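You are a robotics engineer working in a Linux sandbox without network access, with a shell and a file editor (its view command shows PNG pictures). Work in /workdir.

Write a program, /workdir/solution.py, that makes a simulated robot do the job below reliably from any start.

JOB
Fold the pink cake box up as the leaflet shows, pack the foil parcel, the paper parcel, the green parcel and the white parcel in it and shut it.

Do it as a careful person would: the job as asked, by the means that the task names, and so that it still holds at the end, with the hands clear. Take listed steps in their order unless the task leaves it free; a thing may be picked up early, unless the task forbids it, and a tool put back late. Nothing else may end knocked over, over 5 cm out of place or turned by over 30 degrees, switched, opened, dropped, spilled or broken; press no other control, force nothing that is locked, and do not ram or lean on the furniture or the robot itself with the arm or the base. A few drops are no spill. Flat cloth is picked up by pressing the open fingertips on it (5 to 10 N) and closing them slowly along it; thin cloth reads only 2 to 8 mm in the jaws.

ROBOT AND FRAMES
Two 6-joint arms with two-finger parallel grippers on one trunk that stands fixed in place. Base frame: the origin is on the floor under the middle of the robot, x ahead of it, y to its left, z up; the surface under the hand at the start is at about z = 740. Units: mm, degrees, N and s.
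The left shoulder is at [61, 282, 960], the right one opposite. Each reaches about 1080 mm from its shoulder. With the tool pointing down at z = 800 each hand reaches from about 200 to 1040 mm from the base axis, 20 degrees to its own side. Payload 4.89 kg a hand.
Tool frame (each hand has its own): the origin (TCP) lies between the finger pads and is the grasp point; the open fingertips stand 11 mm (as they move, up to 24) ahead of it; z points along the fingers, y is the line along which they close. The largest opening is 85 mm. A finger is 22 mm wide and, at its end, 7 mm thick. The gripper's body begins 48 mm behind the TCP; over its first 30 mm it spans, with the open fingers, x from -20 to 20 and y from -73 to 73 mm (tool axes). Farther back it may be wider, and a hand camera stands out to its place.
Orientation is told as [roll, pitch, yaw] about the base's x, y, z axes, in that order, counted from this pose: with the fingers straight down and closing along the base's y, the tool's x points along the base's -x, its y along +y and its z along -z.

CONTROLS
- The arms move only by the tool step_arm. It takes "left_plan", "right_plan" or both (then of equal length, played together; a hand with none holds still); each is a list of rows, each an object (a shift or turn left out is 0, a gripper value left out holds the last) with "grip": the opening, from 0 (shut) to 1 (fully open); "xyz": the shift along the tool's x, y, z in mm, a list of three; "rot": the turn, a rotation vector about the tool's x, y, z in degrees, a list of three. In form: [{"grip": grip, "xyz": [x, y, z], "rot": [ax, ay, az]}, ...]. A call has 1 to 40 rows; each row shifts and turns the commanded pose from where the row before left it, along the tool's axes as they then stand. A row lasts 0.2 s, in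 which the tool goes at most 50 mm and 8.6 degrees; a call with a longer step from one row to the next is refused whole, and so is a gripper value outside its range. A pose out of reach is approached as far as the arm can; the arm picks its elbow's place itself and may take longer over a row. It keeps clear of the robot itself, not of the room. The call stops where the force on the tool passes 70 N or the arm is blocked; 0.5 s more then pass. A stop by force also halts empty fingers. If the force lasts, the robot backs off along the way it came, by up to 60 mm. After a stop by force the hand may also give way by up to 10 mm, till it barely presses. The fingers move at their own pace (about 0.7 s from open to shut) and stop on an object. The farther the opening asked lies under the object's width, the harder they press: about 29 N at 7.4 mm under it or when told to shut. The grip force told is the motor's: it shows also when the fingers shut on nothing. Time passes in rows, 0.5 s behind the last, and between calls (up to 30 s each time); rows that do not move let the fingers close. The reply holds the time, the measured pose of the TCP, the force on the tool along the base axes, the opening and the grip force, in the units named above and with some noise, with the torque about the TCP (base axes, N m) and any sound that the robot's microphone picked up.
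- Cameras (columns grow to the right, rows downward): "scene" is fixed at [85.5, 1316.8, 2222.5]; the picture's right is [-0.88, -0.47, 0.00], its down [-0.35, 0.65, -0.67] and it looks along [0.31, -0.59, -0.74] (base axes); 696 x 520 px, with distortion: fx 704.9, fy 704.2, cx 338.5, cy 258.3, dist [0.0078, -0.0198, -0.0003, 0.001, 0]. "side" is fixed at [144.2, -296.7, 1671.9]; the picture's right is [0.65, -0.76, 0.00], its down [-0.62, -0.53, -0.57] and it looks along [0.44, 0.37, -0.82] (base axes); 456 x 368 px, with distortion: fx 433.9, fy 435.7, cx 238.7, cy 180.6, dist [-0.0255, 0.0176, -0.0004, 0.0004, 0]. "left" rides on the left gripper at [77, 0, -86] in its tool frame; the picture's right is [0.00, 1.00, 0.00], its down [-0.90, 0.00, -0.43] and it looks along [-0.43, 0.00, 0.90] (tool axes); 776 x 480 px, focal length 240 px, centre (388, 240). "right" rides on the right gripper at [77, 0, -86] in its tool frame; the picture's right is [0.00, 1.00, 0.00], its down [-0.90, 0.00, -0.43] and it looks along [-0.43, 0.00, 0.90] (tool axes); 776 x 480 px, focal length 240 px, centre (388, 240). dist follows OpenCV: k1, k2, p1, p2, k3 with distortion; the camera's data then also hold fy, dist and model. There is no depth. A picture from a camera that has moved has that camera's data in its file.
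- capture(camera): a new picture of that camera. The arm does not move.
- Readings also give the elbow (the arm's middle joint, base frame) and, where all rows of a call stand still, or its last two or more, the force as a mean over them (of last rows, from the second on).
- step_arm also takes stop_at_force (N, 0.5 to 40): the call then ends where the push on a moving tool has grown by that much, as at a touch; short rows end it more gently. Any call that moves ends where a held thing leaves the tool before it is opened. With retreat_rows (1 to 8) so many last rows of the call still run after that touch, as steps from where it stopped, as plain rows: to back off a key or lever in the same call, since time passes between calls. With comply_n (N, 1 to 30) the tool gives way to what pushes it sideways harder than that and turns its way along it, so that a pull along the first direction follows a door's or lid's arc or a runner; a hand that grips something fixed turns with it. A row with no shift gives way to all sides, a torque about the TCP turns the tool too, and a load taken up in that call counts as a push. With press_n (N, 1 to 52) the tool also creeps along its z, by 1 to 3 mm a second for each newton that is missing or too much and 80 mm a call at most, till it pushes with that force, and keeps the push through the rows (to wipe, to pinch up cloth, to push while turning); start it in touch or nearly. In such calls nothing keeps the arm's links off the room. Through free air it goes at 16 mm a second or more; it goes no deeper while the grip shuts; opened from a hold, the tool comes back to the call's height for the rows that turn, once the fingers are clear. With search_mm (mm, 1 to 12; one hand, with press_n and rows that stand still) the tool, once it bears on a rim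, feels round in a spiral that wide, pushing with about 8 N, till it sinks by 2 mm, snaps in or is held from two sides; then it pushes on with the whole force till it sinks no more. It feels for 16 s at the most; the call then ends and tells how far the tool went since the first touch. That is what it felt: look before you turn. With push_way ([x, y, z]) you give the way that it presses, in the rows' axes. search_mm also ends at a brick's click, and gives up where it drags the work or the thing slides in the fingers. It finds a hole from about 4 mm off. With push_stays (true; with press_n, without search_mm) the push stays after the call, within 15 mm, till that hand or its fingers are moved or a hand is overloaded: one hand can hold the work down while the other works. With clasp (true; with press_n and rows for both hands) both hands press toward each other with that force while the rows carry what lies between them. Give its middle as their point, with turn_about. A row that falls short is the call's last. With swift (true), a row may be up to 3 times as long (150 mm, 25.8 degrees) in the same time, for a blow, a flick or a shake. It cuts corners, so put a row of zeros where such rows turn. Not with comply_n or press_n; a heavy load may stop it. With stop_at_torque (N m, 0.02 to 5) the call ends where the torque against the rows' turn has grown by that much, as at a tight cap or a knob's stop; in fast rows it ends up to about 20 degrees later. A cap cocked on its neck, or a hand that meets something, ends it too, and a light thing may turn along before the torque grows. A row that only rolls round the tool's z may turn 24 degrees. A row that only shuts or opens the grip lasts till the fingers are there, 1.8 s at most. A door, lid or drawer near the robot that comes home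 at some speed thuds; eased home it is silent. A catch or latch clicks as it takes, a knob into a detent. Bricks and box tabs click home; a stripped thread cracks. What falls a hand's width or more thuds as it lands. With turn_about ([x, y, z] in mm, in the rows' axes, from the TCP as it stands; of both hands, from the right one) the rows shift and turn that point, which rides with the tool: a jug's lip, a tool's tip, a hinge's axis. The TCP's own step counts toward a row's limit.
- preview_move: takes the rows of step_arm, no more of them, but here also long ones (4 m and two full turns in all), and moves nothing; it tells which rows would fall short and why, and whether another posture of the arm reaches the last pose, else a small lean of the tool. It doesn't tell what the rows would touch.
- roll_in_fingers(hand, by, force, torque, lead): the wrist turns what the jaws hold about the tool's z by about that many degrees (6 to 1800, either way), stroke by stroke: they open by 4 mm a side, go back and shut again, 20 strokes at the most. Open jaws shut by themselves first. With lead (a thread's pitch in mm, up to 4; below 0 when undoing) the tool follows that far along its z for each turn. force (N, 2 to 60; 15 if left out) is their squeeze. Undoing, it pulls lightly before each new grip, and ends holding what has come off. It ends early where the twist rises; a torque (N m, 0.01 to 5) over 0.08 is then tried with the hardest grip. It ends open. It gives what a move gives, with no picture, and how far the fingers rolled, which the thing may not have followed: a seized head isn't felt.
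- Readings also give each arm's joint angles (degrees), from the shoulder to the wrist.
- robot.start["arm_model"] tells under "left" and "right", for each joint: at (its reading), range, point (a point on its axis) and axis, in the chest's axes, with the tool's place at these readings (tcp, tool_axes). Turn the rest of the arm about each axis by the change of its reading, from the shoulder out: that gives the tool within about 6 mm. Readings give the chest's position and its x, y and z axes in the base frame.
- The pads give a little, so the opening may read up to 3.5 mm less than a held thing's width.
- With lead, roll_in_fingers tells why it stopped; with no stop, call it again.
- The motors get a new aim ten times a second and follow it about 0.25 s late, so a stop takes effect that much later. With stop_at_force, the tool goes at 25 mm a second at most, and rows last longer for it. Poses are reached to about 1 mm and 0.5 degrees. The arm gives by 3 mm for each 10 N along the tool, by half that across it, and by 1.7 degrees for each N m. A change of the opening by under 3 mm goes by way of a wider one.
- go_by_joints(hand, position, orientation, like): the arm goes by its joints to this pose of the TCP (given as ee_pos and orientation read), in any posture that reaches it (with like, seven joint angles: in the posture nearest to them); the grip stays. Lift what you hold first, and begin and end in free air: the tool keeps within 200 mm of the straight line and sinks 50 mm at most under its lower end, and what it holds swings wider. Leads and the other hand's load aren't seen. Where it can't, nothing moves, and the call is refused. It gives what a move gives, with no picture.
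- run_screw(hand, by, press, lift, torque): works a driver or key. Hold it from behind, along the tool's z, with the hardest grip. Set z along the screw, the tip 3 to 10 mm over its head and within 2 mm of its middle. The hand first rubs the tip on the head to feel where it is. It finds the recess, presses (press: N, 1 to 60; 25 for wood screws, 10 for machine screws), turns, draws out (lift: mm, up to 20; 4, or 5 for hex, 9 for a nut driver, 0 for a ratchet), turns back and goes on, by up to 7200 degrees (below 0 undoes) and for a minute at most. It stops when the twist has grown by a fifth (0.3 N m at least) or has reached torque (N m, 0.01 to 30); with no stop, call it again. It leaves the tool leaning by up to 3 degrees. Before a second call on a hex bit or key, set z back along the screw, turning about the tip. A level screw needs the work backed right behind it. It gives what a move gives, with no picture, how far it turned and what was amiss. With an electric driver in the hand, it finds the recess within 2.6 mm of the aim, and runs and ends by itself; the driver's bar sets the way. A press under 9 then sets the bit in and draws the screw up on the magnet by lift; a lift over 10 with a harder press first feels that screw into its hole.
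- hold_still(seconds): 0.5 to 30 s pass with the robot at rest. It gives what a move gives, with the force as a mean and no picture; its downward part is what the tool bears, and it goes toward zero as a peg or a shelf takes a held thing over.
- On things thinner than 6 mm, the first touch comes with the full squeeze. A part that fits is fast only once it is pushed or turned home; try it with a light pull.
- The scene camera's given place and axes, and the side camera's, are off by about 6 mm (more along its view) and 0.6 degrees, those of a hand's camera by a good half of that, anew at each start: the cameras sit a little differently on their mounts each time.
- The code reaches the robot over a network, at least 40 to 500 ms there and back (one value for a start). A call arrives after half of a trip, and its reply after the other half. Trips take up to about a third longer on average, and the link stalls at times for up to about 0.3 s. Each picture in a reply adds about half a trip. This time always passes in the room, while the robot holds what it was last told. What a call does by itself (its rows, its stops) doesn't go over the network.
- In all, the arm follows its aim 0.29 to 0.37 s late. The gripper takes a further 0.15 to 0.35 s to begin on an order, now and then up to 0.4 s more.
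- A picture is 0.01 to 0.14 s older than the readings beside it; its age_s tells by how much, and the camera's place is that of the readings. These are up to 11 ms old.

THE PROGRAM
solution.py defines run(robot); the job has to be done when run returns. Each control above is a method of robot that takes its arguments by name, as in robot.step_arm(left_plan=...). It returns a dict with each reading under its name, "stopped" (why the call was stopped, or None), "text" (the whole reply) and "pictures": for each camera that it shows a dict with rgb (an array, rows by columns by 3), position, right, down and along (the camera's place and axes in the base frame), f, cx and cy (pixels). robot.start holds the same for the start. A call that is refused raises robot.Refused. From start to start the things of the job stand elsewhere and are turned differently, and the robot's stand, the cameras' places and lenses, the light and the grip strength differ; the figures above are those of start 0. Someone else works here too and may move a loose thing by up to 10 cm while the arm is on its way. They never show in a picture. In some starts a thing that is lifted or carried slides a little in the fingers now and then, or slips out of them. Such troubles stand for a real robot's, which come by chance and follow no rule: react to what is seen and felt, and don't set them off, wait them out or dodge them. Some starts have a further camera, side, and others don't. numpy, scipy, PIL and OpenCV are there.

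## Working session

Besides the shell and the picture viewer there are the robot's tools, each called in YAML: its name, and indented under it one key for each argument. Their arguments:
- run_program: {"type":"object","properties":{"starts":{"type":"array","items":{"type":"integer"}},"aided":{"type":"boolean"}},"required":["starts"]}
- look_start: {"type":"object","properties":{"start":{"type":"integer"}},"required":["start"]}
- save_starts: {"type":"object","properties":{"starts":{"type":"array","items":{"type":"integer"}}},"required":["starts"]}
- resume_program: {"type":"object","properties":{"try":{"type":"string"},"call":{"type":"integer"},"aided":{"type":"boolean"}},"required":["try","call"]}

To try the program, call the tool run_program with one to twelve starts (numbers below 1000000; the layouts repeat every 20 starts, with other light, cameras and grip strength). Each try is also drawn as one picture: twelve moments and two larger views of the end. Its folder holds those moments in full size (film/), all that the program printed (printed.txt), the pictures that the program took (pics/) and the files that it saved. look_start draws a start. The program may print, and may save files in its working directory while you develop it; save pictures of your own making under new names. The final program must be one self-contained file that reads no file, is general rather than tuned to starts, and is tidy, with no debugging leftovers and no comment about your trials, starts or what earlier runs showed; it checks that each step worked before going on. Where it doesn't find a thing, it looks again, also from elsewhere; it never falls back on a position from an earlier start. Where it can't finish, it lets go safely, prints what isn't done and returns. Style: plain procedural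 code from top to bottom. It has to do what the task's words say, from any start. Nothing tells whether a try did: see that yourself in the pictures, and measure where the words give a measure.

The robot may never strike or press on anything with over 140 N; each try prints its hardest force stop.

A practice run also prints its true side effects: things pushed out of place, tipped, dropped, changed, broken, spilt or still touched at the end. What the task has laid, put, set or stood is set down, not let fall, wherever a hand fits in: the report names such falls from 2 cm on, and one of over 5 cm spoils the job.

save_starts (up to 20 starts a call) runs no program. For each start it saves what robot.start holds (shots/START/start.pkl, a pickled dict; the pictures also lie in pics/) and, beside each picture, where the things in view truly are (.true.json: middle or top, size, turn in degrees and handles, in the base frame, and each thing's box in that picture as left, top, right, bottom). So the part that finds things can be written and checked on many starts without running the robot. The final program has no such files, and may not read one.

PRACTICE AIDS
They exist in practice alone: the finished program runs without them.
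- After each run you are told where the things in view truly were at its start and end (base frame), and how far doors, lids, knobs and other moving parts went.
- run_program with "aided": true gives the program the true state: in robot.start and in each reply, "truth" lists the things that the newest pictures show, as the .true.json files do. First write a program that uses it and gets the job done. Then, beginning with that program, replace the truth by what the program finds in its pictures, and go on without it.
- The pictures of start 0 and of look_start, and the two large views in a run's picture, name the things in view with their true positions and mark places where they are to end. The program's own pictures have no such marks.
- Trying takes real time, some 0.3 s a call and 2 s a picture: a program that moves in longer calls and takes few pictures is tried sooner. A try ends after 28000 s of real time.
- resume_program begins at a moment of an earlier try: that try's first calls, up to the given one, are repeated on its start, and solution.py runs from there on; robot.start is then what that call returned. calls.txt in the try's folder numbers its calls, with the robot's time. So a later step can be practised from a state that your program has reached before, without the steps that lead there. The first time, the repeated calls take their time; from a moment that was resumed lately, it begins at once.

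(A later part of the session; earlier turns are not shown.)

```bash
cd /workdir; ls; ls src; wc -l src/*
```

```text
B
L
__pycache__
dev
mk
pics
runs
shots
solution.py
src
start0
a_base.py
b_move.py
c_see.py
d_room.py
e_look.py
f_fold.py
g_pack.py
h_run.py
  123 src/a_base.py
  211 src/b_move.py
  113 src/c_see.py
   67 src/d_room.py
   77 src/e_look.py
  399 src/f_fold.py
  200 src/g_pack.py
  101 src/h_run.py
 1291 total
```

```bash
cd /workdir; cat src/g_pack.py; cat src/h_run.py
```

```text
# ---------------------------------------------------------------- parcels

LYING, ON_EDGE = vec(90, 35, 21), vec(90, 21, 35)
CREAM = np.log([205, 195, 162])
ALIKE = {'foil': 'white', 'white': 'foil'}


def outline_contrast(view, place, size):
    """How well a block at this place stands out from what is round it, from 0 to 1."""
    corners = np.array([(u, v, z) for u in (-0.5, 0.5) for v in (-0.5, 0.5) for z in (0, 1)]) * size + UP * 3
    pixels = to_pixels(view, on_table(place, corners))
    hull = pixels[cv2.convexHull(pixels.astype(np.float32), returnPoints=False)[:, 0]]
    sides = np.roll(hull, -1, axis=0) - hull
    lengths = np.linalg.norm(sides, axis=1)
    points = (hull + sides * np.linspace(0.1, 0.9, 12)[:, None, None]).reshape(-1, 2)
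    normals = np.tile(sides[:, ::-1] * (1.5, -1.5) / lengths[:, None], (12, 1))
    steps = [sample(plane, points + normals) - sample(plane, points - normals) for plane in view.shade]
    return np.average(np.tanh(np.abs(steps).max(axis=0) / 0.3) * (1 - sample(view.hidden, points, 1)), weights=np.tile(lengths, 12))


def wrapping(view, place, size):
    """Which parcel this is, if any, by how its ends differ from the cream of a label; and whether its label shows."""
    def colours(along, across):
        patch = np.array([(u, v * size[1], size[2] + 3) for u in along for v in np.linspace(-across, across, 11)])
        return np.array([sample(plane, to_pixels(view, on_table(place, patch))) for plane in view.shade])

    label = colours(range(-20, 21), 0.2)
    cream = np.median(label[:, label[1] >= np.median(label[1])], axis=1)
    labelled = cream[1] - np.percentile(label[1], 5) > 0.14 and 0.06 < cream[1] - cream[2] < 0.3 and cream[1] > 4.4
    ends = [colours(along, 0.27) for along in (range(-39, -29), range(30, 40))]
    red, green, blue = np.median(np.hstack(ends), axis=1) - (cream if labelled else CREAM)
    crinkles = np.mean([np.ptp(np.percentile(end[1], (10, 90))) for end in ends])
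    hues = np.diff(np.hstack(ends), axis=0)
    if np.ptp(np.percentile(hues, (15, 85), axis=1), axis=0).max() < 0.16:
        if green - red > 0.15:
            return 'green', labelled
        if red - green > 0.12 and green - blue > 0.1:
            return 'paper', labelled
        if abs(red - green) < 0.12 and green - blue < 0.02 and green > -0.9:
            return 'foil' if crinkles + max(0, -green) * (0.5 if labelled else 0.2) > 0.15 else 'white', labelled
    return 'unknown' if labelled else None, labelled


def find_parcels(view, middle, span):
    """The parcels that show within a span of a point, the clearest first."""
    def side_pair(edges, blur, apart, axis):
        edges = cv2.dilate(cv2.blur(edges, blur), np.ones((3, 3)))
        return np.roll(edges, int(apart / 4), axis) * np.roll(edges, -int(apart / 4), axis)

    ticks = np.arange(-span - 50, span + 50, 2.0)
    grid = np.stack(np.meshgrid(ticks, ticks, LYING[2] + 3, indexing='ij'), axis=-1)[:, :, 0]
    peaks = []
    for angle in range(0, 180, 6):
        points = on_table((*middle[:2], angle), grid)
        pixels = to_pixels(view, points).astype(np.float32)
        shown = cv2.remap(view.hidden, pixels, None, cv2.INTER_NEAREST, borderValue=1) == 0
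        top = np.array([cv2.remap(plane, pixels, None, cv2.INTER_LINEAR) for plane in view.shade])
        ends, flanks = (np.tanh(np.abs(change).max(axis=0) / 0.12) * shown for change in np.gradient(top, axis=(1, 2)))
        for size in (LYING, ON_EDGE):
            fit = (side_pair(flanks, (1, 40), size[1], 1) * side_pair(ends, (int(size[1] * 0.4), 1), size[0], 0)) ** 0.25
            best = (fit > 0.5) & (fit == cv2.dilate(fit, np.ones((11, 11)))) & (np.linalg.norm(grid[..., :2], axis=2) < span)
            peaks += [(fit[i, j] - 0.1 * (size is ON_EDGE), vec(*points[i, j, :2], angle), size) for i, j in np.argwhere(best)]

    tried, blocks = [], []
    for _, place, size in sorted(peaks, key=lambda peak: -peak[0]):
        if len(tried) < 14 and all(np.linalg.norm((place - other)[:2]) > 22 for other in tried):
            tried.append(place)
            fit = minimize(lambda at: -outline_contrast(view, at, size), place, method='Nelder-Mead',
                           options={'initial_simplex': place + 3 * np.r_[[np.zeros(3)], np.eye(3)], 'xatol': 0.2, 'fatol': 1})
            name, labelled = wrapping(view, fit.x, size)
            blocks.append(SimpleNamespace(name=name, place=fit.x, size=size, merit=-fit.fun - 0.25 * (not labelled) - 0.1 * (name == 'unknown')))
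    found = []
    for block in sorted(blocks, key=lambda block: -block.merit):
        if block.name and block.merit > 0.5 and not any(overlap(block, other) for other in found):
            found.append(block)
    return found


def overlap(parcel, other):
    spine = [(u, 0, 0) for u in range(-28, 29, 7)]
    return np.linalg.norm(on_table(parcel.place, spine)[:, None] - on_table(other.place, spine), axis=2).min() < 22


def apart(parcel, other):
    return np.linalg.norm((parcel.place - other.place)[:2])


def spot_in_box(parcel):
    """Its u, v and angle."""
    return np.r_[in_frame(S.place, (*parcel.place[:2], 0))[:2], wrap(parcel.place[2] - S.place[2], 180)]


def look_into_box():
    """Notes the box's place and the spots of the parcels in it."""
    look(['lid'])
    x, y, _ = on_table(S.place, (-10, 0, 0))
    spots = map(spot_in_box, find_parcels(view_from('right', x, y, 310, S.place[2]), S.place, 110))
    S.packed = [spot for spot in spots if abs(spot[0]) < 55 and abs(spot[1]) < 90]


def packed_between(low, high):
    return [spot for spot in S.packed if low < spot[1] < high]


def over_parcel(parcel, height, opening=None):
    return vec(*parcel.place[:2], TABLE + height + 22), tool(wrap(parcel.place[2] - 30, 180) + 30), opening


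def hover_over(name, stowed):
    """Finds a parcel, other than those stowed, and holds the open hand over it till a close picture shows it lying there.

    Foil and white paper can pass for each other, from afar above all."""
    def find(view, middle, span, names):
        loose = [parcel for parcel in find_parcels(view, middle, span) if all(np.linalg.norm((spot_in_box(parcel) - spot)[:2]) > 15 for spot in stowed)]
        return sorted((parcel for parcel in loose if parcel.name in names), key=lambda parcel: 0.1 * (parcel.name != name) - parcel.merit)

    def close_look(parcel, names):
        for _ in range(3):
            reach('right', over_parcel(parcel, 110, 85), 200)
            seen = min(find(snap('right'), parcel.place, 120, names), key=lambda seen: apart(seen, parcel), default=None)
            if not seen or apart(seen, parcel) < 15 and seen.merit > 0.65:
                return seen
            parcel = seen

    alike = [name, ALIKE.get(name)]
    lookouts = [(530, -150, 0), (560, -260, 90), (400, -200, 0), (640, -120, 0)]
    lookouts.insert(0 if len(S.packed) > len(stowed) else 2, (*on_table(S.place, (0, -70, 0))[:2], 90))
    for count, (x, y, yaw) in enumerate(lookouts):
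        view = view_from('right', x, y, 400, yaw)
        for parcel in find(view, to_plane(view, vec(388, 165)[None], TABLE)[0], 270, alike)[:3]:
            parcel = close_look(parcel, [name] if name == 'foil' and count < 2 else alike)
            if parcel:
                return parcel
    raise Trouble(f'the {name} parcel was not found')


def lower_to(lowest):
    """Tells whether the parcel in the jaws came all the way down."""
    move('right', [lowest], speed=1.5, stop_at_force=3, carrying=True)
    return tip_of('right')[2] < 20


def release(width):
    grip('right', width + 5)
    move('right', [lifted(S.aim['right'], 140)], speed=20)


def pack(name, seat, stowed):
    """Carries a parcel in over the front part of the side wall, clear of the lid's wing, and sets it down at v = seat."""
    def in_box(u, v, height):
        return pose((u, v, height), tool(), ahead=22)

    parcel = hover_over(name, stowed)
    width = parcel.size[1]
    move('right', [over_parcel(parcel, 45, width + 16)], speed=20)
    if move('right', [over_parcel(parcel, 8)], speed=5, stop_at_force=4) and tip_of('right')[2] > 16:
        raise Trouble('the fingers came down on something')
    grip('right', width - 5)
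    if abs(opening_of('right') - width) > 3:
        release(width + 11)
        raise Trouble('the parcel is not between the fingers')
    way = [over_parcel(parcel, 95), in_box(-12, -170, 95), in_box(-5, seat, 93)]
    try:
        move('right', [over_parcel(parcel, 45)], speed=10, carrying=True)
        move('right', way + [in_box(2, seat, 38)], speed=30, carrying=True)
        if not lower_to(in_box(4, seat, 0)):
            raise Trouble('the parcel came down on something')
    except Trouble:
        if abs(opening_of('right') - width) < 3:
            u, v, _ = tip_of('right')
            way_back = way[::-1] if abs(u) < 66 and abs(v) < 160 else way[:1]
            move('right', [lifted(S.aim['right'], 115), *way_back, over_parcel(parcel, 30)], speed=25)
            lower_to(over_parcel(parcel, 0))
            release(width)
        raise
    release(width)


def finger_into_box(u, v):
    reach('right', pose((u, v, 35), tool(), 0), 140, speed=25)
    if move('right', [pose((u, v, 6), tool())], speed=5, stop_at_force=4):
        raise Trouble('the fingers came down on something')


def spread_pair():
    """Opening fingers push the first two parcels out to the side walls."""
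    u, v, _ = np.mean(S.packed, axis=0) if len(S.packed) == 2 else (4, 0, 0)
    finger_into_box(u, v)
    move('right', [pose((u, np.interp(opening, [0, 82], [v, 1.5]), 6), tool(), opening, tips(opening)) for opening in range(7, 83, 5)])
    move('right', [pose((u, 1.5, 12), tool(), 73, 14), pose((u, 1.5, 130), tool())], speed=20)


def nudge_third():
    """A shut finger pushes the third parcel up to the first, to make room for the last."""
    u, v, _ = packed_between(-50, 27)[0]
    finger_into_box(u, v - 35)
    move('right', [pose((u, 10, 6), tool())], speed=3, stop_at_force=8)
    move('right', [pose((u, 4, 10), tool()), pose((u, 4, 140), tool())], speed=20)


# ---------------------------------------------------------------- the job

def insist(what, is_done, act, check):
    """Acts, clears the hands and checks by a look, till the thing is seen to be done."""
    for _ in range(4):
        if is_done():
            return
        try:
            act()
        except Trouble as trouble:
            print(f'While trying to {what}: {trouble}')
        let_go()
        try:
            check()
        except Trouble as trouble:
            raise GiveUp(f'{what}: {trouble}')
    if not is_done():
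        raise GiveUp(what)


def fold(what, least, act, *also_moved):
    """A folding step: it is done when the creases named stand at their least angles."""
    insist(what, lambda: all(S.folds[name] >= angle for name, angle in least.items()), act, lambda: look([*least, *also_moved]))


def bring_to(wish, carry, *hand_spots):
    goal = free_place(vec(*wish), footprint(*hand_spots))
    insist('move the box to where the hands can work on it', lambda: np.linalg.norm((S.place - goal) * (1, 1, 2)) < 16, lambda: carry(goal), look)


def fold_end_walls():
    insist('slide the blank clear', lambda: overhang() < 0 and S.cover is None, slide_blank, survey)
    fold('lift the front wall', {'front wall': 45}, lift_front_wall)
    goal = free_place(vec(480, 240, -20), footprint((212, -205)))
    fold('fold the front wall', {'front wall': 79}, lambda: carry_by_front_wall(goal, True))
    bring_to(goal, lambda goal: carry_by_front_wall(goal, False), (212, -205))
    fold('lift the right wing', {'right wing': 17}, lift_wing)
    fold('fold the back wall', {'back wall': 78}, fold_back_wall, 'lid', 'right wing')


def fold_sides():
    bring_to((510, 280, 0), lambda goal: carry_by_front_wall(goal, False), (-8, -270), (-8, 280), (110, -220), (110, 230))
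    for s, side in HAND.items():
        fold(f'fold in the {side} ears', {f'{side} front ear': EAR_IN, f'{side} back ear': EAR_IN}, lambda: fold_ears(s))
    for s, side in HAND.items():
        fold(f'raise the {side} wall', {f'{side} outer wall': 40}, lambda: raise_outer_wall(s))
    lock_side(-1)
    bring_to((520, 200, 0), lambda goal: carry_by_side_wall(-1, goal), (0, -150), (0, 260))
    lock_side(1)


def lock_side(s):
    wall = f'{HAND[s]} outer wall'
    insist(f'lock the {HAND[s]} wall', lambda: s in S.locked and S.folds[wall] > 75, lambda: roll_inner_wall(s), lambda: look([wall]))


def fold_lid_parts():
    bring_to((465, 162, 10), lambda goal: carry_by_side_wall(1, goal))
    for s in (-1, 1):
        fold(f'fold the {HAND[s]} wing', {f'{HAND[s]} wing': 78}, lambda: fold_wing(s), 'lid')
    fold('fold the tuck flap', {'flap': 50}, fold_flap, 'lid')


def stow(name, seat):
    stowed = S.packed
    insist(f'pack the {name} parcel', lambda: any(abs(spot[2]) < 20 for spot in packed_between(seat - 18, seat + 18)),
           lambda: pack(name, seat, stowed), look_into_box)


def pack_parcels():
    """Each parcel is set down near the middle, where the jaws have room, and then pushed aside."""
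    stow('foil', 35)
    stow('paper', -35)
    insist('make room in the box', lambda: not packed_between(-62, 62), spread_pair, look_into_box)
    stow('green', 8)
    insist('make room in the box', lambda: not packed_between(-50, 27), nudge_third, look_into_box)
    stow('white', -18)


def run(robot):
    S.robot, S.reply, S.pressing = robot, robot.start, set()
    S.clicks, S.locked, S.packed = 0, set(), []
    S.aim = {hand: measured(hand) for hand in HAND.values()}
    S.doubt = {hand: np.diag([1, 1, 1, 0.1, 0.1, 0.1]) for hand in HAND.values()}
    S.mount = {hand: np.zeros(6) for hand in HAND.values()}
    S.place, S.folds, S.seen_folds = np.zeros(3), dict.fromkeys(PANELS, 0.0), dict.fromkeys(PANELS, 0.0)
    try:
        survey()
        fold_end_walls()
        fold_sides()
        fold_lid_parts()
        pack_parcels()
        fold('shut the lid', {'lid': 85}, shut_lid)
        print('The box is folded, packed and shut.')
    except (GiveUp, Trouble) as reason:
        print(f'Not done, nor what follows it: {reason}')
        let_go()
        with contextlib.suppress(Trouble):
            travel({})
```

```bash
cd /workdir; cat src/a_base.py src/b_move.py src/e_look.py
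```

```text
"""Folds the pink cake box, packs the four parcels and shuts it.

Box frame: the origin lies on the table under the middle of the box's floor, u points
toward the lid, v to the left of that and z up. A side is +1 (left) or -1 (right).
"""
import contextlib
import re
from types import SimpleNamespace

import cv2
import numpy as np
from scipy.ndimage import map_coordinates
from scipy.optimize import least_squares, minimize
from scipy.spatial.transform import Rotation

TABLE = 740.0
UP = np.array([0.0, 0.0, 1.0])
DOWNWARD = np.diag([-1.0, 1.0, -1.0])
HAND = {1: 'left', -1: 'right'}
EAR_IN = 65

S = SimpleNamespace()


class Trouble(Exception):
    """A step went wrong, and may be tried again."""


class GiveUp(Exception):
    """The job cannot be finished."""


# ---------------------------------------------------------------- geometry

def vec(*parts):
    return np.array(parts, float)


def sin(degrees):
    return np.sin(np.radians(degrees))


def cos(degrees):
    return np.cos(np.radians(degrees))


def unit(v):
    return v / np.linalg.norm(v)


def turn(axis, degrees):
    x, y, z = unit(vec(*axis))
    k = np.array([[0, -z, y], [z, 0, -x], [-y, x, 0]])
    return np.eye(3) + sin(degrees) * k + (1 - cos(degrees)) * k @ k


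def wrap(angle, period=360):
    return (angle + period / 2) % period - period / 2


def on_table(place, points):
    """Base-frame points from those in the frame of a thing that lies at (x, y, angle)."""
    return np.asarray(points, float) @ turn(UP, place[2]).T + vec(place[0], place[1], TABLE)


def in_frame(place, points):
    return (np.asarray(points, float) - vec(place[0], place[1], TABLE)) @ turn(UP, place[2])


# ---------------------------------------------------------------- the card

def cut_blank():
    """The panels as they lie flat: name -> (parent, point on the crease, outward way, outline)."""
    def mirrored(half):
        return half + [(u, -v) for u, v in reversed(half)]

    panels = {
        'floor': (None, None, None, mirrored([(-66, 105.8), (66, 105.8)])),
        'front wall': ('floor', (-66, 0), (-1, 0), mirrored([(-118, 0.1), (-121, 8), (-129, 11), (-129, 103.5), (-66, 103.5)])),
        'back wall': ('floor', (66, 0), (1, 0), mirrored([(66, 103.5), (130, 103.5)])),
        'lid': ('back wall', (130, 0), (1, 0), mirrored([(130, 97.5), (259.6, 97.5)])),
        'flap': ('lid', (259.6, 0), (1, 0), mirrored([(259.6, 94), (301, 94), (310, 91.6), (316.6, 85), (319, 76)])),
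    }
    ear = [(67.5, 103.5), (128, 103.5), (128, 140), (112, 165.5), (67.5, 165.5)]
    wing = [(133, 97.5), (134, 107.5), (139, 118), (147, 127.5), (168, 142.5), (188, 155), (237, 155), (257, 97.5)]
    for s, side in HAND.items():
        for name, parent, crease, outline in (
                ('front ear', 'front wall', 103.5, [(-u, v) for u, v in ear]),
                ('back ear', 'back wall', 103.5, ear),
                ('outer wall', 'floor', 105.8, [(-66, 105.8), (66, 105.8), (66, 169.7), (-66, 169.7)]),
                ('wall top', side + ' outer wall', 169.7, [(-64, 169.7), (64, 169.7), (64, 174.6), (-64, 174.6)]),
                ('inner wall', side + ' wall top', 174.6, [(-62, 174.6), (62, 174.6), (60, 237.5), (-60, 237.5)]),
                ('wing', 'lid', 97.5, wing)):
            panels[f'{side} {name}'] = (parent, (0, s * crease), (0, s), [(u, s * v) for u, v in outline])
    return panels


PANELS = cut_blank()
OUTLINES = {name: np.array([(u, v, 0.9) for u, v in panel[3]]) for name, panel in PANELS.items()}


def folded(folds, points=OUTLINES):
    """Where the panels' points come to lie, in the box frame, with the creases at these angles."""
    frames = {'floor': (np.eye(3), np.zeros(3))}
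    for name, (parent, crease, outward, _) in PANELS.items():
        if parent:
            axes, shift = frames[parent]
            bend = turn((outward[1], -outward[0], 0), folds.get(name, 0))
            pivot = vec(*crease, 0.9)
            frames[name] = (axes @ bend, shift + axes @ (pivot - bend @ pivot))
    return {name: p @ frames[name][0].T + frames[name][1] for name, p in points.items()}


def along_outline(corners, step):
    """Points along a closed outline."""
    points = []
    for a, b in zip(corners, np.roll(corners, -1, axis=0)):
        count = max(1, int(np.linalg.norm(b - a) / step))
        points += [a + (b - a) * (k + 0.5) / count for k in range(count)]
    return np.array(points)


RIMS = {name: along_outline(outline, 5) for name, outline in OUTLINES.items()}


# ---------------------------------------------------------------- moving the hands
# A pose is (TCP, tool axes, opening in mm or None), in the base frame.

def tool(yaw=0, to_u=0, to_v=0):
    """Tool axes with the fingers down, turned by yaw, the hand then leaning toward +u and +v."""
    lean = np.hypot(to_u, to_v)
    return (turn((-to_v, to_u, 0), lean) if lean else np.eye(3)) @ turn(UP, yaw) @ DOWNWARD


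def pointing(fingers, camera_side):
    z = unit(fingers)
    x = unit(camera_side - z * (camera_side @ z))
    return np.array([x, np.cross(z, x), z]).T


def tips(opening):
    """How far the fingertips stand ahead of the TCP."""
    return np.interp(opening, [0, 20, 40, 60, 85], [24, 23.3, 21.3, 17.8, 11])


def pose(tip, axes, opening=None, ahead=24, place=None):
    """The pose that brings the fingertips to a point, with point and axes in the box frame."""
    place = S.place if place is None else place
    axes = turn(UP, place[2]) @ axes
    return on_table(place, tip) - axes[:, 2] * ahead, axes, opening


def shifted(old, shift=(0, 0, 0), opening=None):
    return old[0] + turn(UP, S.place[2]) @ vec(*shift), old[1], opening


def backed(old, distance, opening=None):
    return old[0] - old[1][:, 2] * distance, old[1], opening


def lifted(old, height):
    return vec(*old[0][:2], max(old[0][2], TABLE + height)), old[1], old[2]


def measured(hand):
    axes = Rotation.from_euler('xyz', S.reply[hand + '_orientation'], degrees=True).as_matrix() @ DOWNWARD
    return vec(*S.reply[hand + '_ee_pos']), axes, None


def opening_of(hand):
    return S.reply[hand + '_width']


def tip_of(hand):
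    position, axes, _ = measured(hand)
    return in_frame(S.place, position + axes[:, 2] * tips(opening_of(hand)))


def split(start, way, speed, spin):
    steps = []
    for old, new in zip([start] + way, way):
        twist = Rotation.from_matrix(old[1].T @ new[1]).as_rotvec(degrees=True)
        count = int(np.ceil(max(1, np.linalg.norm(new[0] - old[0]) / speed, np.linalg.norm(twist) / spin) - 0.001))
        for part in np.arange(1, count + 1) / count:
            axes = old[1] @ Rotation.from_rotvec(twist * part, degrees=True).as_matrix()
            steps.append((old[0] + (new[0] - old[0]) * part, axes, new[2]))
    return steps


def rows_for(hand, steps):
    rows = []
    for old, new in zip([S.aim[hand]] + steps, steps):
        rows.append({'xyz': (old[1].T @ (new[0] - old[0])).tolist(),
                     'rot': Rotation.from_matrix(old[1].T @ new[1]).as_rotvec(degrees=True).tolist()})
        if new[2] is not None:
            rows[-1]['grip'] = float(np.clip(new[2] / 85, 0, 1))
    return rows


def note(reply):
    S.reply = reply
    S.clicks += sum(line.count('click') for line in reply['text'].splitlines() if 'heard' in line)


def track_aim(hand, steps, jolt):
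    """Rows start from the commanded pose, which cannot be read and which touches shift. A Kalman filter keeps track of it."""
    def spread(mm, degrees):
        return np.diag(np.repeat([mm, degrees], 3) ** 2)

    position, axes, _ = measured(hand)
    before, last = ([S.aim[hand]] + steps)[-2:]
    carry = np.eye(6)
    carry[:3, 3:] = np.radians(np.cross(np.eye(3), last[0] - S.aim[hand][0]).T)
    doubt = carry @ S.doubt[hand] @ carry.T + spread(*jolt)
    load = np.linalg.norm(S.reply[hand + '_wrist_force'])
    noise = spread(0.5 + 0.04 * np.linalg.norm(last[0] - before[0]) + 0.5 * load, 0.25 + 0.05 * load)
    gain = doubt @ np.linalg.inv(doubt + noise)
    fix = gain @ np.r_[position - last[0], Rotation.from_matrix(axes @ last[1].T).as_rotvec(degrees=True)]
    S.doubt[hand] = doubt - gain @ doubt
    S.aim[hand] = last[0] + fix[:3], Rotation.from_rotvec(fix[3:], degrees=True).as_matrix() @ last[1], None


def send(steps, **options):
    """One call of step_arm. Tells why the call ended early, if it did."""
    try:
        note(S.robot.step_arm(**{hand + '_plan': rows_for(hand, steps[hand]) for hand in steps}, **options))
    except S.robot.Refused as refusal:
        raise Trouble(f'a move was refused ({refusal})')
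    text = S.reply['text']
    stop = 'out of reach' if 'out of reach' in text else 'touch' if 'as much as was asked' in text else S.reply['stopped']
    for hand, way in steps.items():
        here = measured(hand)
        if stop == 'touch':
            track_aim(hand, [min(split(S.aim[hand], way, 0.25, 0.25), key=lambda step: np.linalg.norm(step[0] - here[0]))], (1, 0.5))
        elif stop:
            track_aim(hand, [here] * 2, (4, 1))
        elif 'press_n' in options:
            track_aim(hand, [(here[0], way[-1][1])] * 2, (6, 0.3))
        else:
            track_aim(hand, way, (0.1, 0.02))
    return stop


def move(hand, way, speed=45, spin=8, carrying=False, **options):
    """Takes a hand through poses, by so many mm and degrees a row. Tells whether a touch ended it."""
    S.pressing.discard(hand)
    while way:
        steps = split(S.aim[hand], way, speed, spin)
        sent, way = steps[:40], steps[40:]
        stop = send({hand: sent}, **options)
        if stop == 'touch':
            return True
        if stop and 'held thing left' in S.reply['text'] and not carrying:
            way = steps[int(re.search(r'stopped in row (\d+)', S.reply['text'])[1]) - 1:]
        elif stop:
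            raise Trouble(f'the {hand} hand was stopped: {stop}')
    return False


def press(hand, direction, force, way=None, speed=3, **options):
    """Pushes along a direction of the box frame, standing still or through some poses."""
    push_way = S.aim[hand][1].T @ turn(UP, S.place[2]) @ direction
    move(hand, way or [S.aim[hand]] * 4, speed, press_n=force, push_way=push_way.tolist(), **options)
    if options.get('push_stays'):
        S.pressing.add(hand)


def grip(hand, opening):
    move(hand, [shifted(S.aim[hand], opening=opening)] * 4)


def wait(seconds):
    note(S.robot.hold_still(seconds=seconds))


def reach(hand, goal, height, speed=45):
    """Up to a height over the table, across, and down to a pose."""
    move(hand, [lifted(S.aim[hand], height), lifted(goal, height), goal], speed)


def hold_down(hand, spot, axes, force, opening=0, slide=0):
    """Pins a thing to the table; the push stays while the other hand works. The hand may come down a little farther along u."""
    def at(height, along=0):
        return pose((spot[0] + along, spot[1], low + height), axes, opening, tips(opening))

    low = 11 * np.sqrt(1 - axes[2, 2] ** 2)
    reach(hand, at(10, slide), 150)
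    if slide:
        move(hand, [at(8)], speed=5)
    if not move(hand, [at(-6)], speed=1, stop_at_force=3) or tip_of(hand)[2] > low + 9:
        raise Trouble('the fingers did not come down where they should')
    press(hand, -UP, force, push_stays=True)


def back_off(hand, distance=80):
    """Lets go of any card and draws the fingers out the way that they point."""
    if 1 < opening_of(hand) < 15:
        move(hand, [shifted(S.aim[hand], opening=28)] * 4, stop_at_force=40)
    move(hand, [backed(S.aim[hand], distance)], speed=25)


def let_go():
    for hand in sorted(HAND.values(), key=lambda hand: hand in S.pressing):
        if S.aim[hand][0][2] < TABLE + 200 or 1 < opening_of(hand) < 15:
            try:
                back_off(hand)
            except Trouble as trouble:
                print(f'While letting go: {trouble}')


def one_by_one(goals):
    """Takes the hands to their poses in turn. Arms that stand in each other's way first step aside."""
    for _ in range(3):
        with contextlib.suppress(Trouble):
            for hand, goal in goals.items():
                reach(hand, goal, 300)
            return
        for s, hand in HAND.items():
            with contextlib.suppress(Trouble):
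                move(hand, [(S.aim[hand][0] + vec(0, s * 100, 0), S.aim[hand][1], None)], speed=20)
    raise Trouble('the arms are blocked')


def travel(goals):
    """Both hands go high over the table to their poses, or else to their resting places; at once if they can."""
    resting = {hand: (vec(440, 240 + s * 420, TABLE + 360), DOWNWARD, 85) for s, hand in HAND.items() if hand not in goals}
    targets = {**resting, **goals}
    ways = {hand: [S.aim[hand]] * 4 * (hand in goals) + [lifted(S.aim[hand], 300), lifted(goal, 300), goal, goal] for hand, goal in targets.items()}
    while ways:
        steps = {hand: split(S.aim[hand], way, 48, 8.4) for hand, way in ways.items()}
        count = min(40, max(map(len, steps.values())))
        if send({hand: (way + way[-1:] * count)[:count] for hand, way in steps.items()}):
            return one_by_one(targets)
        ways = {hand: way[count:] for hand, way in steps.items() if way[count:]}


# ---------------------------------------------------------------- looking at the box

def snap(hand):
    return make_view(hand, S.robot.capture(camera=hand)['pictures'][hand])


def view_from(hand, x, y, height, yaw):
    """A picture taken with the hand's camera at this height over a point of the table."""
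    axes = tool(yaw)
    travel({hand: (vec(x, y, TABLE + height) - axes @ vec(77, 0, -86), axes, 85)})
    return snap(hand)


def wide_views(offset):
    return [view_from('right', x + offset, y, 490, yaw) for x, y, yaw in ((430, 0, 0), (540, 0, 90), (660, 100, 170))]


def find_box(views, folds):
    guesses = [guess for guess in (search_box(view, folds) for view in views) if guess is not None]
    return max(guesses, key=lambda guess: pink_covered(views, guess, folds), default=None)


def survey():
    """Finds the flat blank, and by it the errors of the camera mounts; then maps the table."""
    for offset in (0, 60, -40):
        views = wide_views(offset)
        place = find_box(views, S.folds)
        if place is None:
            continue
        x, y, _ = on_table(place, (70, 0, 0))
        views += [view_from('left', x - 110, y, 470, 0), view_from('left', min(x, 560), y + 110, 450, -90)]
        travel({})
        place, _, mount, share = fit_outline(views, place, S.folds, mounts=('left', 'right'))
        if share > 0.55:
            S.place, S.mount = vec(*place[:2], wrap(place[2] - 45) + 45), mount
            S.front, S.room = map_table(views)
            S.cover = find_cover(views)
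            return
    raise GiveUp('the flat box was not found')


def measure_box(views, place, folds, creases):
    """Tries every angle for the creases in doubt, then fits the whole outline."""
    def merit(name, angle):
        return pink_covered(views, place, {**folds, name: angle}) - abs(angle - expected[name])

    expected = dict(folds)
    loose = [name for name in ('front wall', 'back wall', 'lid', 'flap', 'left outer wall', 'right outer wall') if folds[name]]
    for _ in range(2):
        place, folds, _, _ = fit_outline(views, place, folds, loose)
        for name in creases:
            folds[name] = max([folds[name], *range(-60 if name == 'lid' else -30 if 'ear' in name else 0, 121, 6)], key=lambda angle: merit(name, angle))
    place, folds, _, share = fit_outline(views, place, folds, sorted({*loose, *creases}))
    return place, folds, share


def look(creases=()):
    """Finds the box anew, first where it should be, and measures the creases named. It may also be as it was seen last."""
    def best_fit(places):
        fits = [measure_box(views, place, folds, creases) for place, folds in zip(places, shapes) if place is not None]
        merits = [pink_covered(views, place, folds) * (0.97 if k else 1) for k, (place, folds, _) in enumerate(fits)]
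        return fits[np.argmax(merits)] if fits else (None, None, 0)

    x, y, _ = on_table(S.place, (30, 0, 0))
    views = [view_from('left', x - 30, y, 400, 0), view_from('right', x, y - 190, 370, 90)]
    shapes = [S.folds] + [S.seen_folds] * (S.seen_folds != S.folds)
    place, folds, share = best_fit([S.place] * 2)
    for offset in (0, 60):
        if share < 0.6:
            views += wide_views(offset)
            place, folds, share = best_fit([find_box(views, folds) for folds in shapes])
    if share < 0.5:
        raise GiveUp('the box was not found again')
    S.place, S.folds, S.seen_folds = vec(*place[:2], wrap(place[2] - 45) + 45), folds, dict(folds)
    travel({})
```

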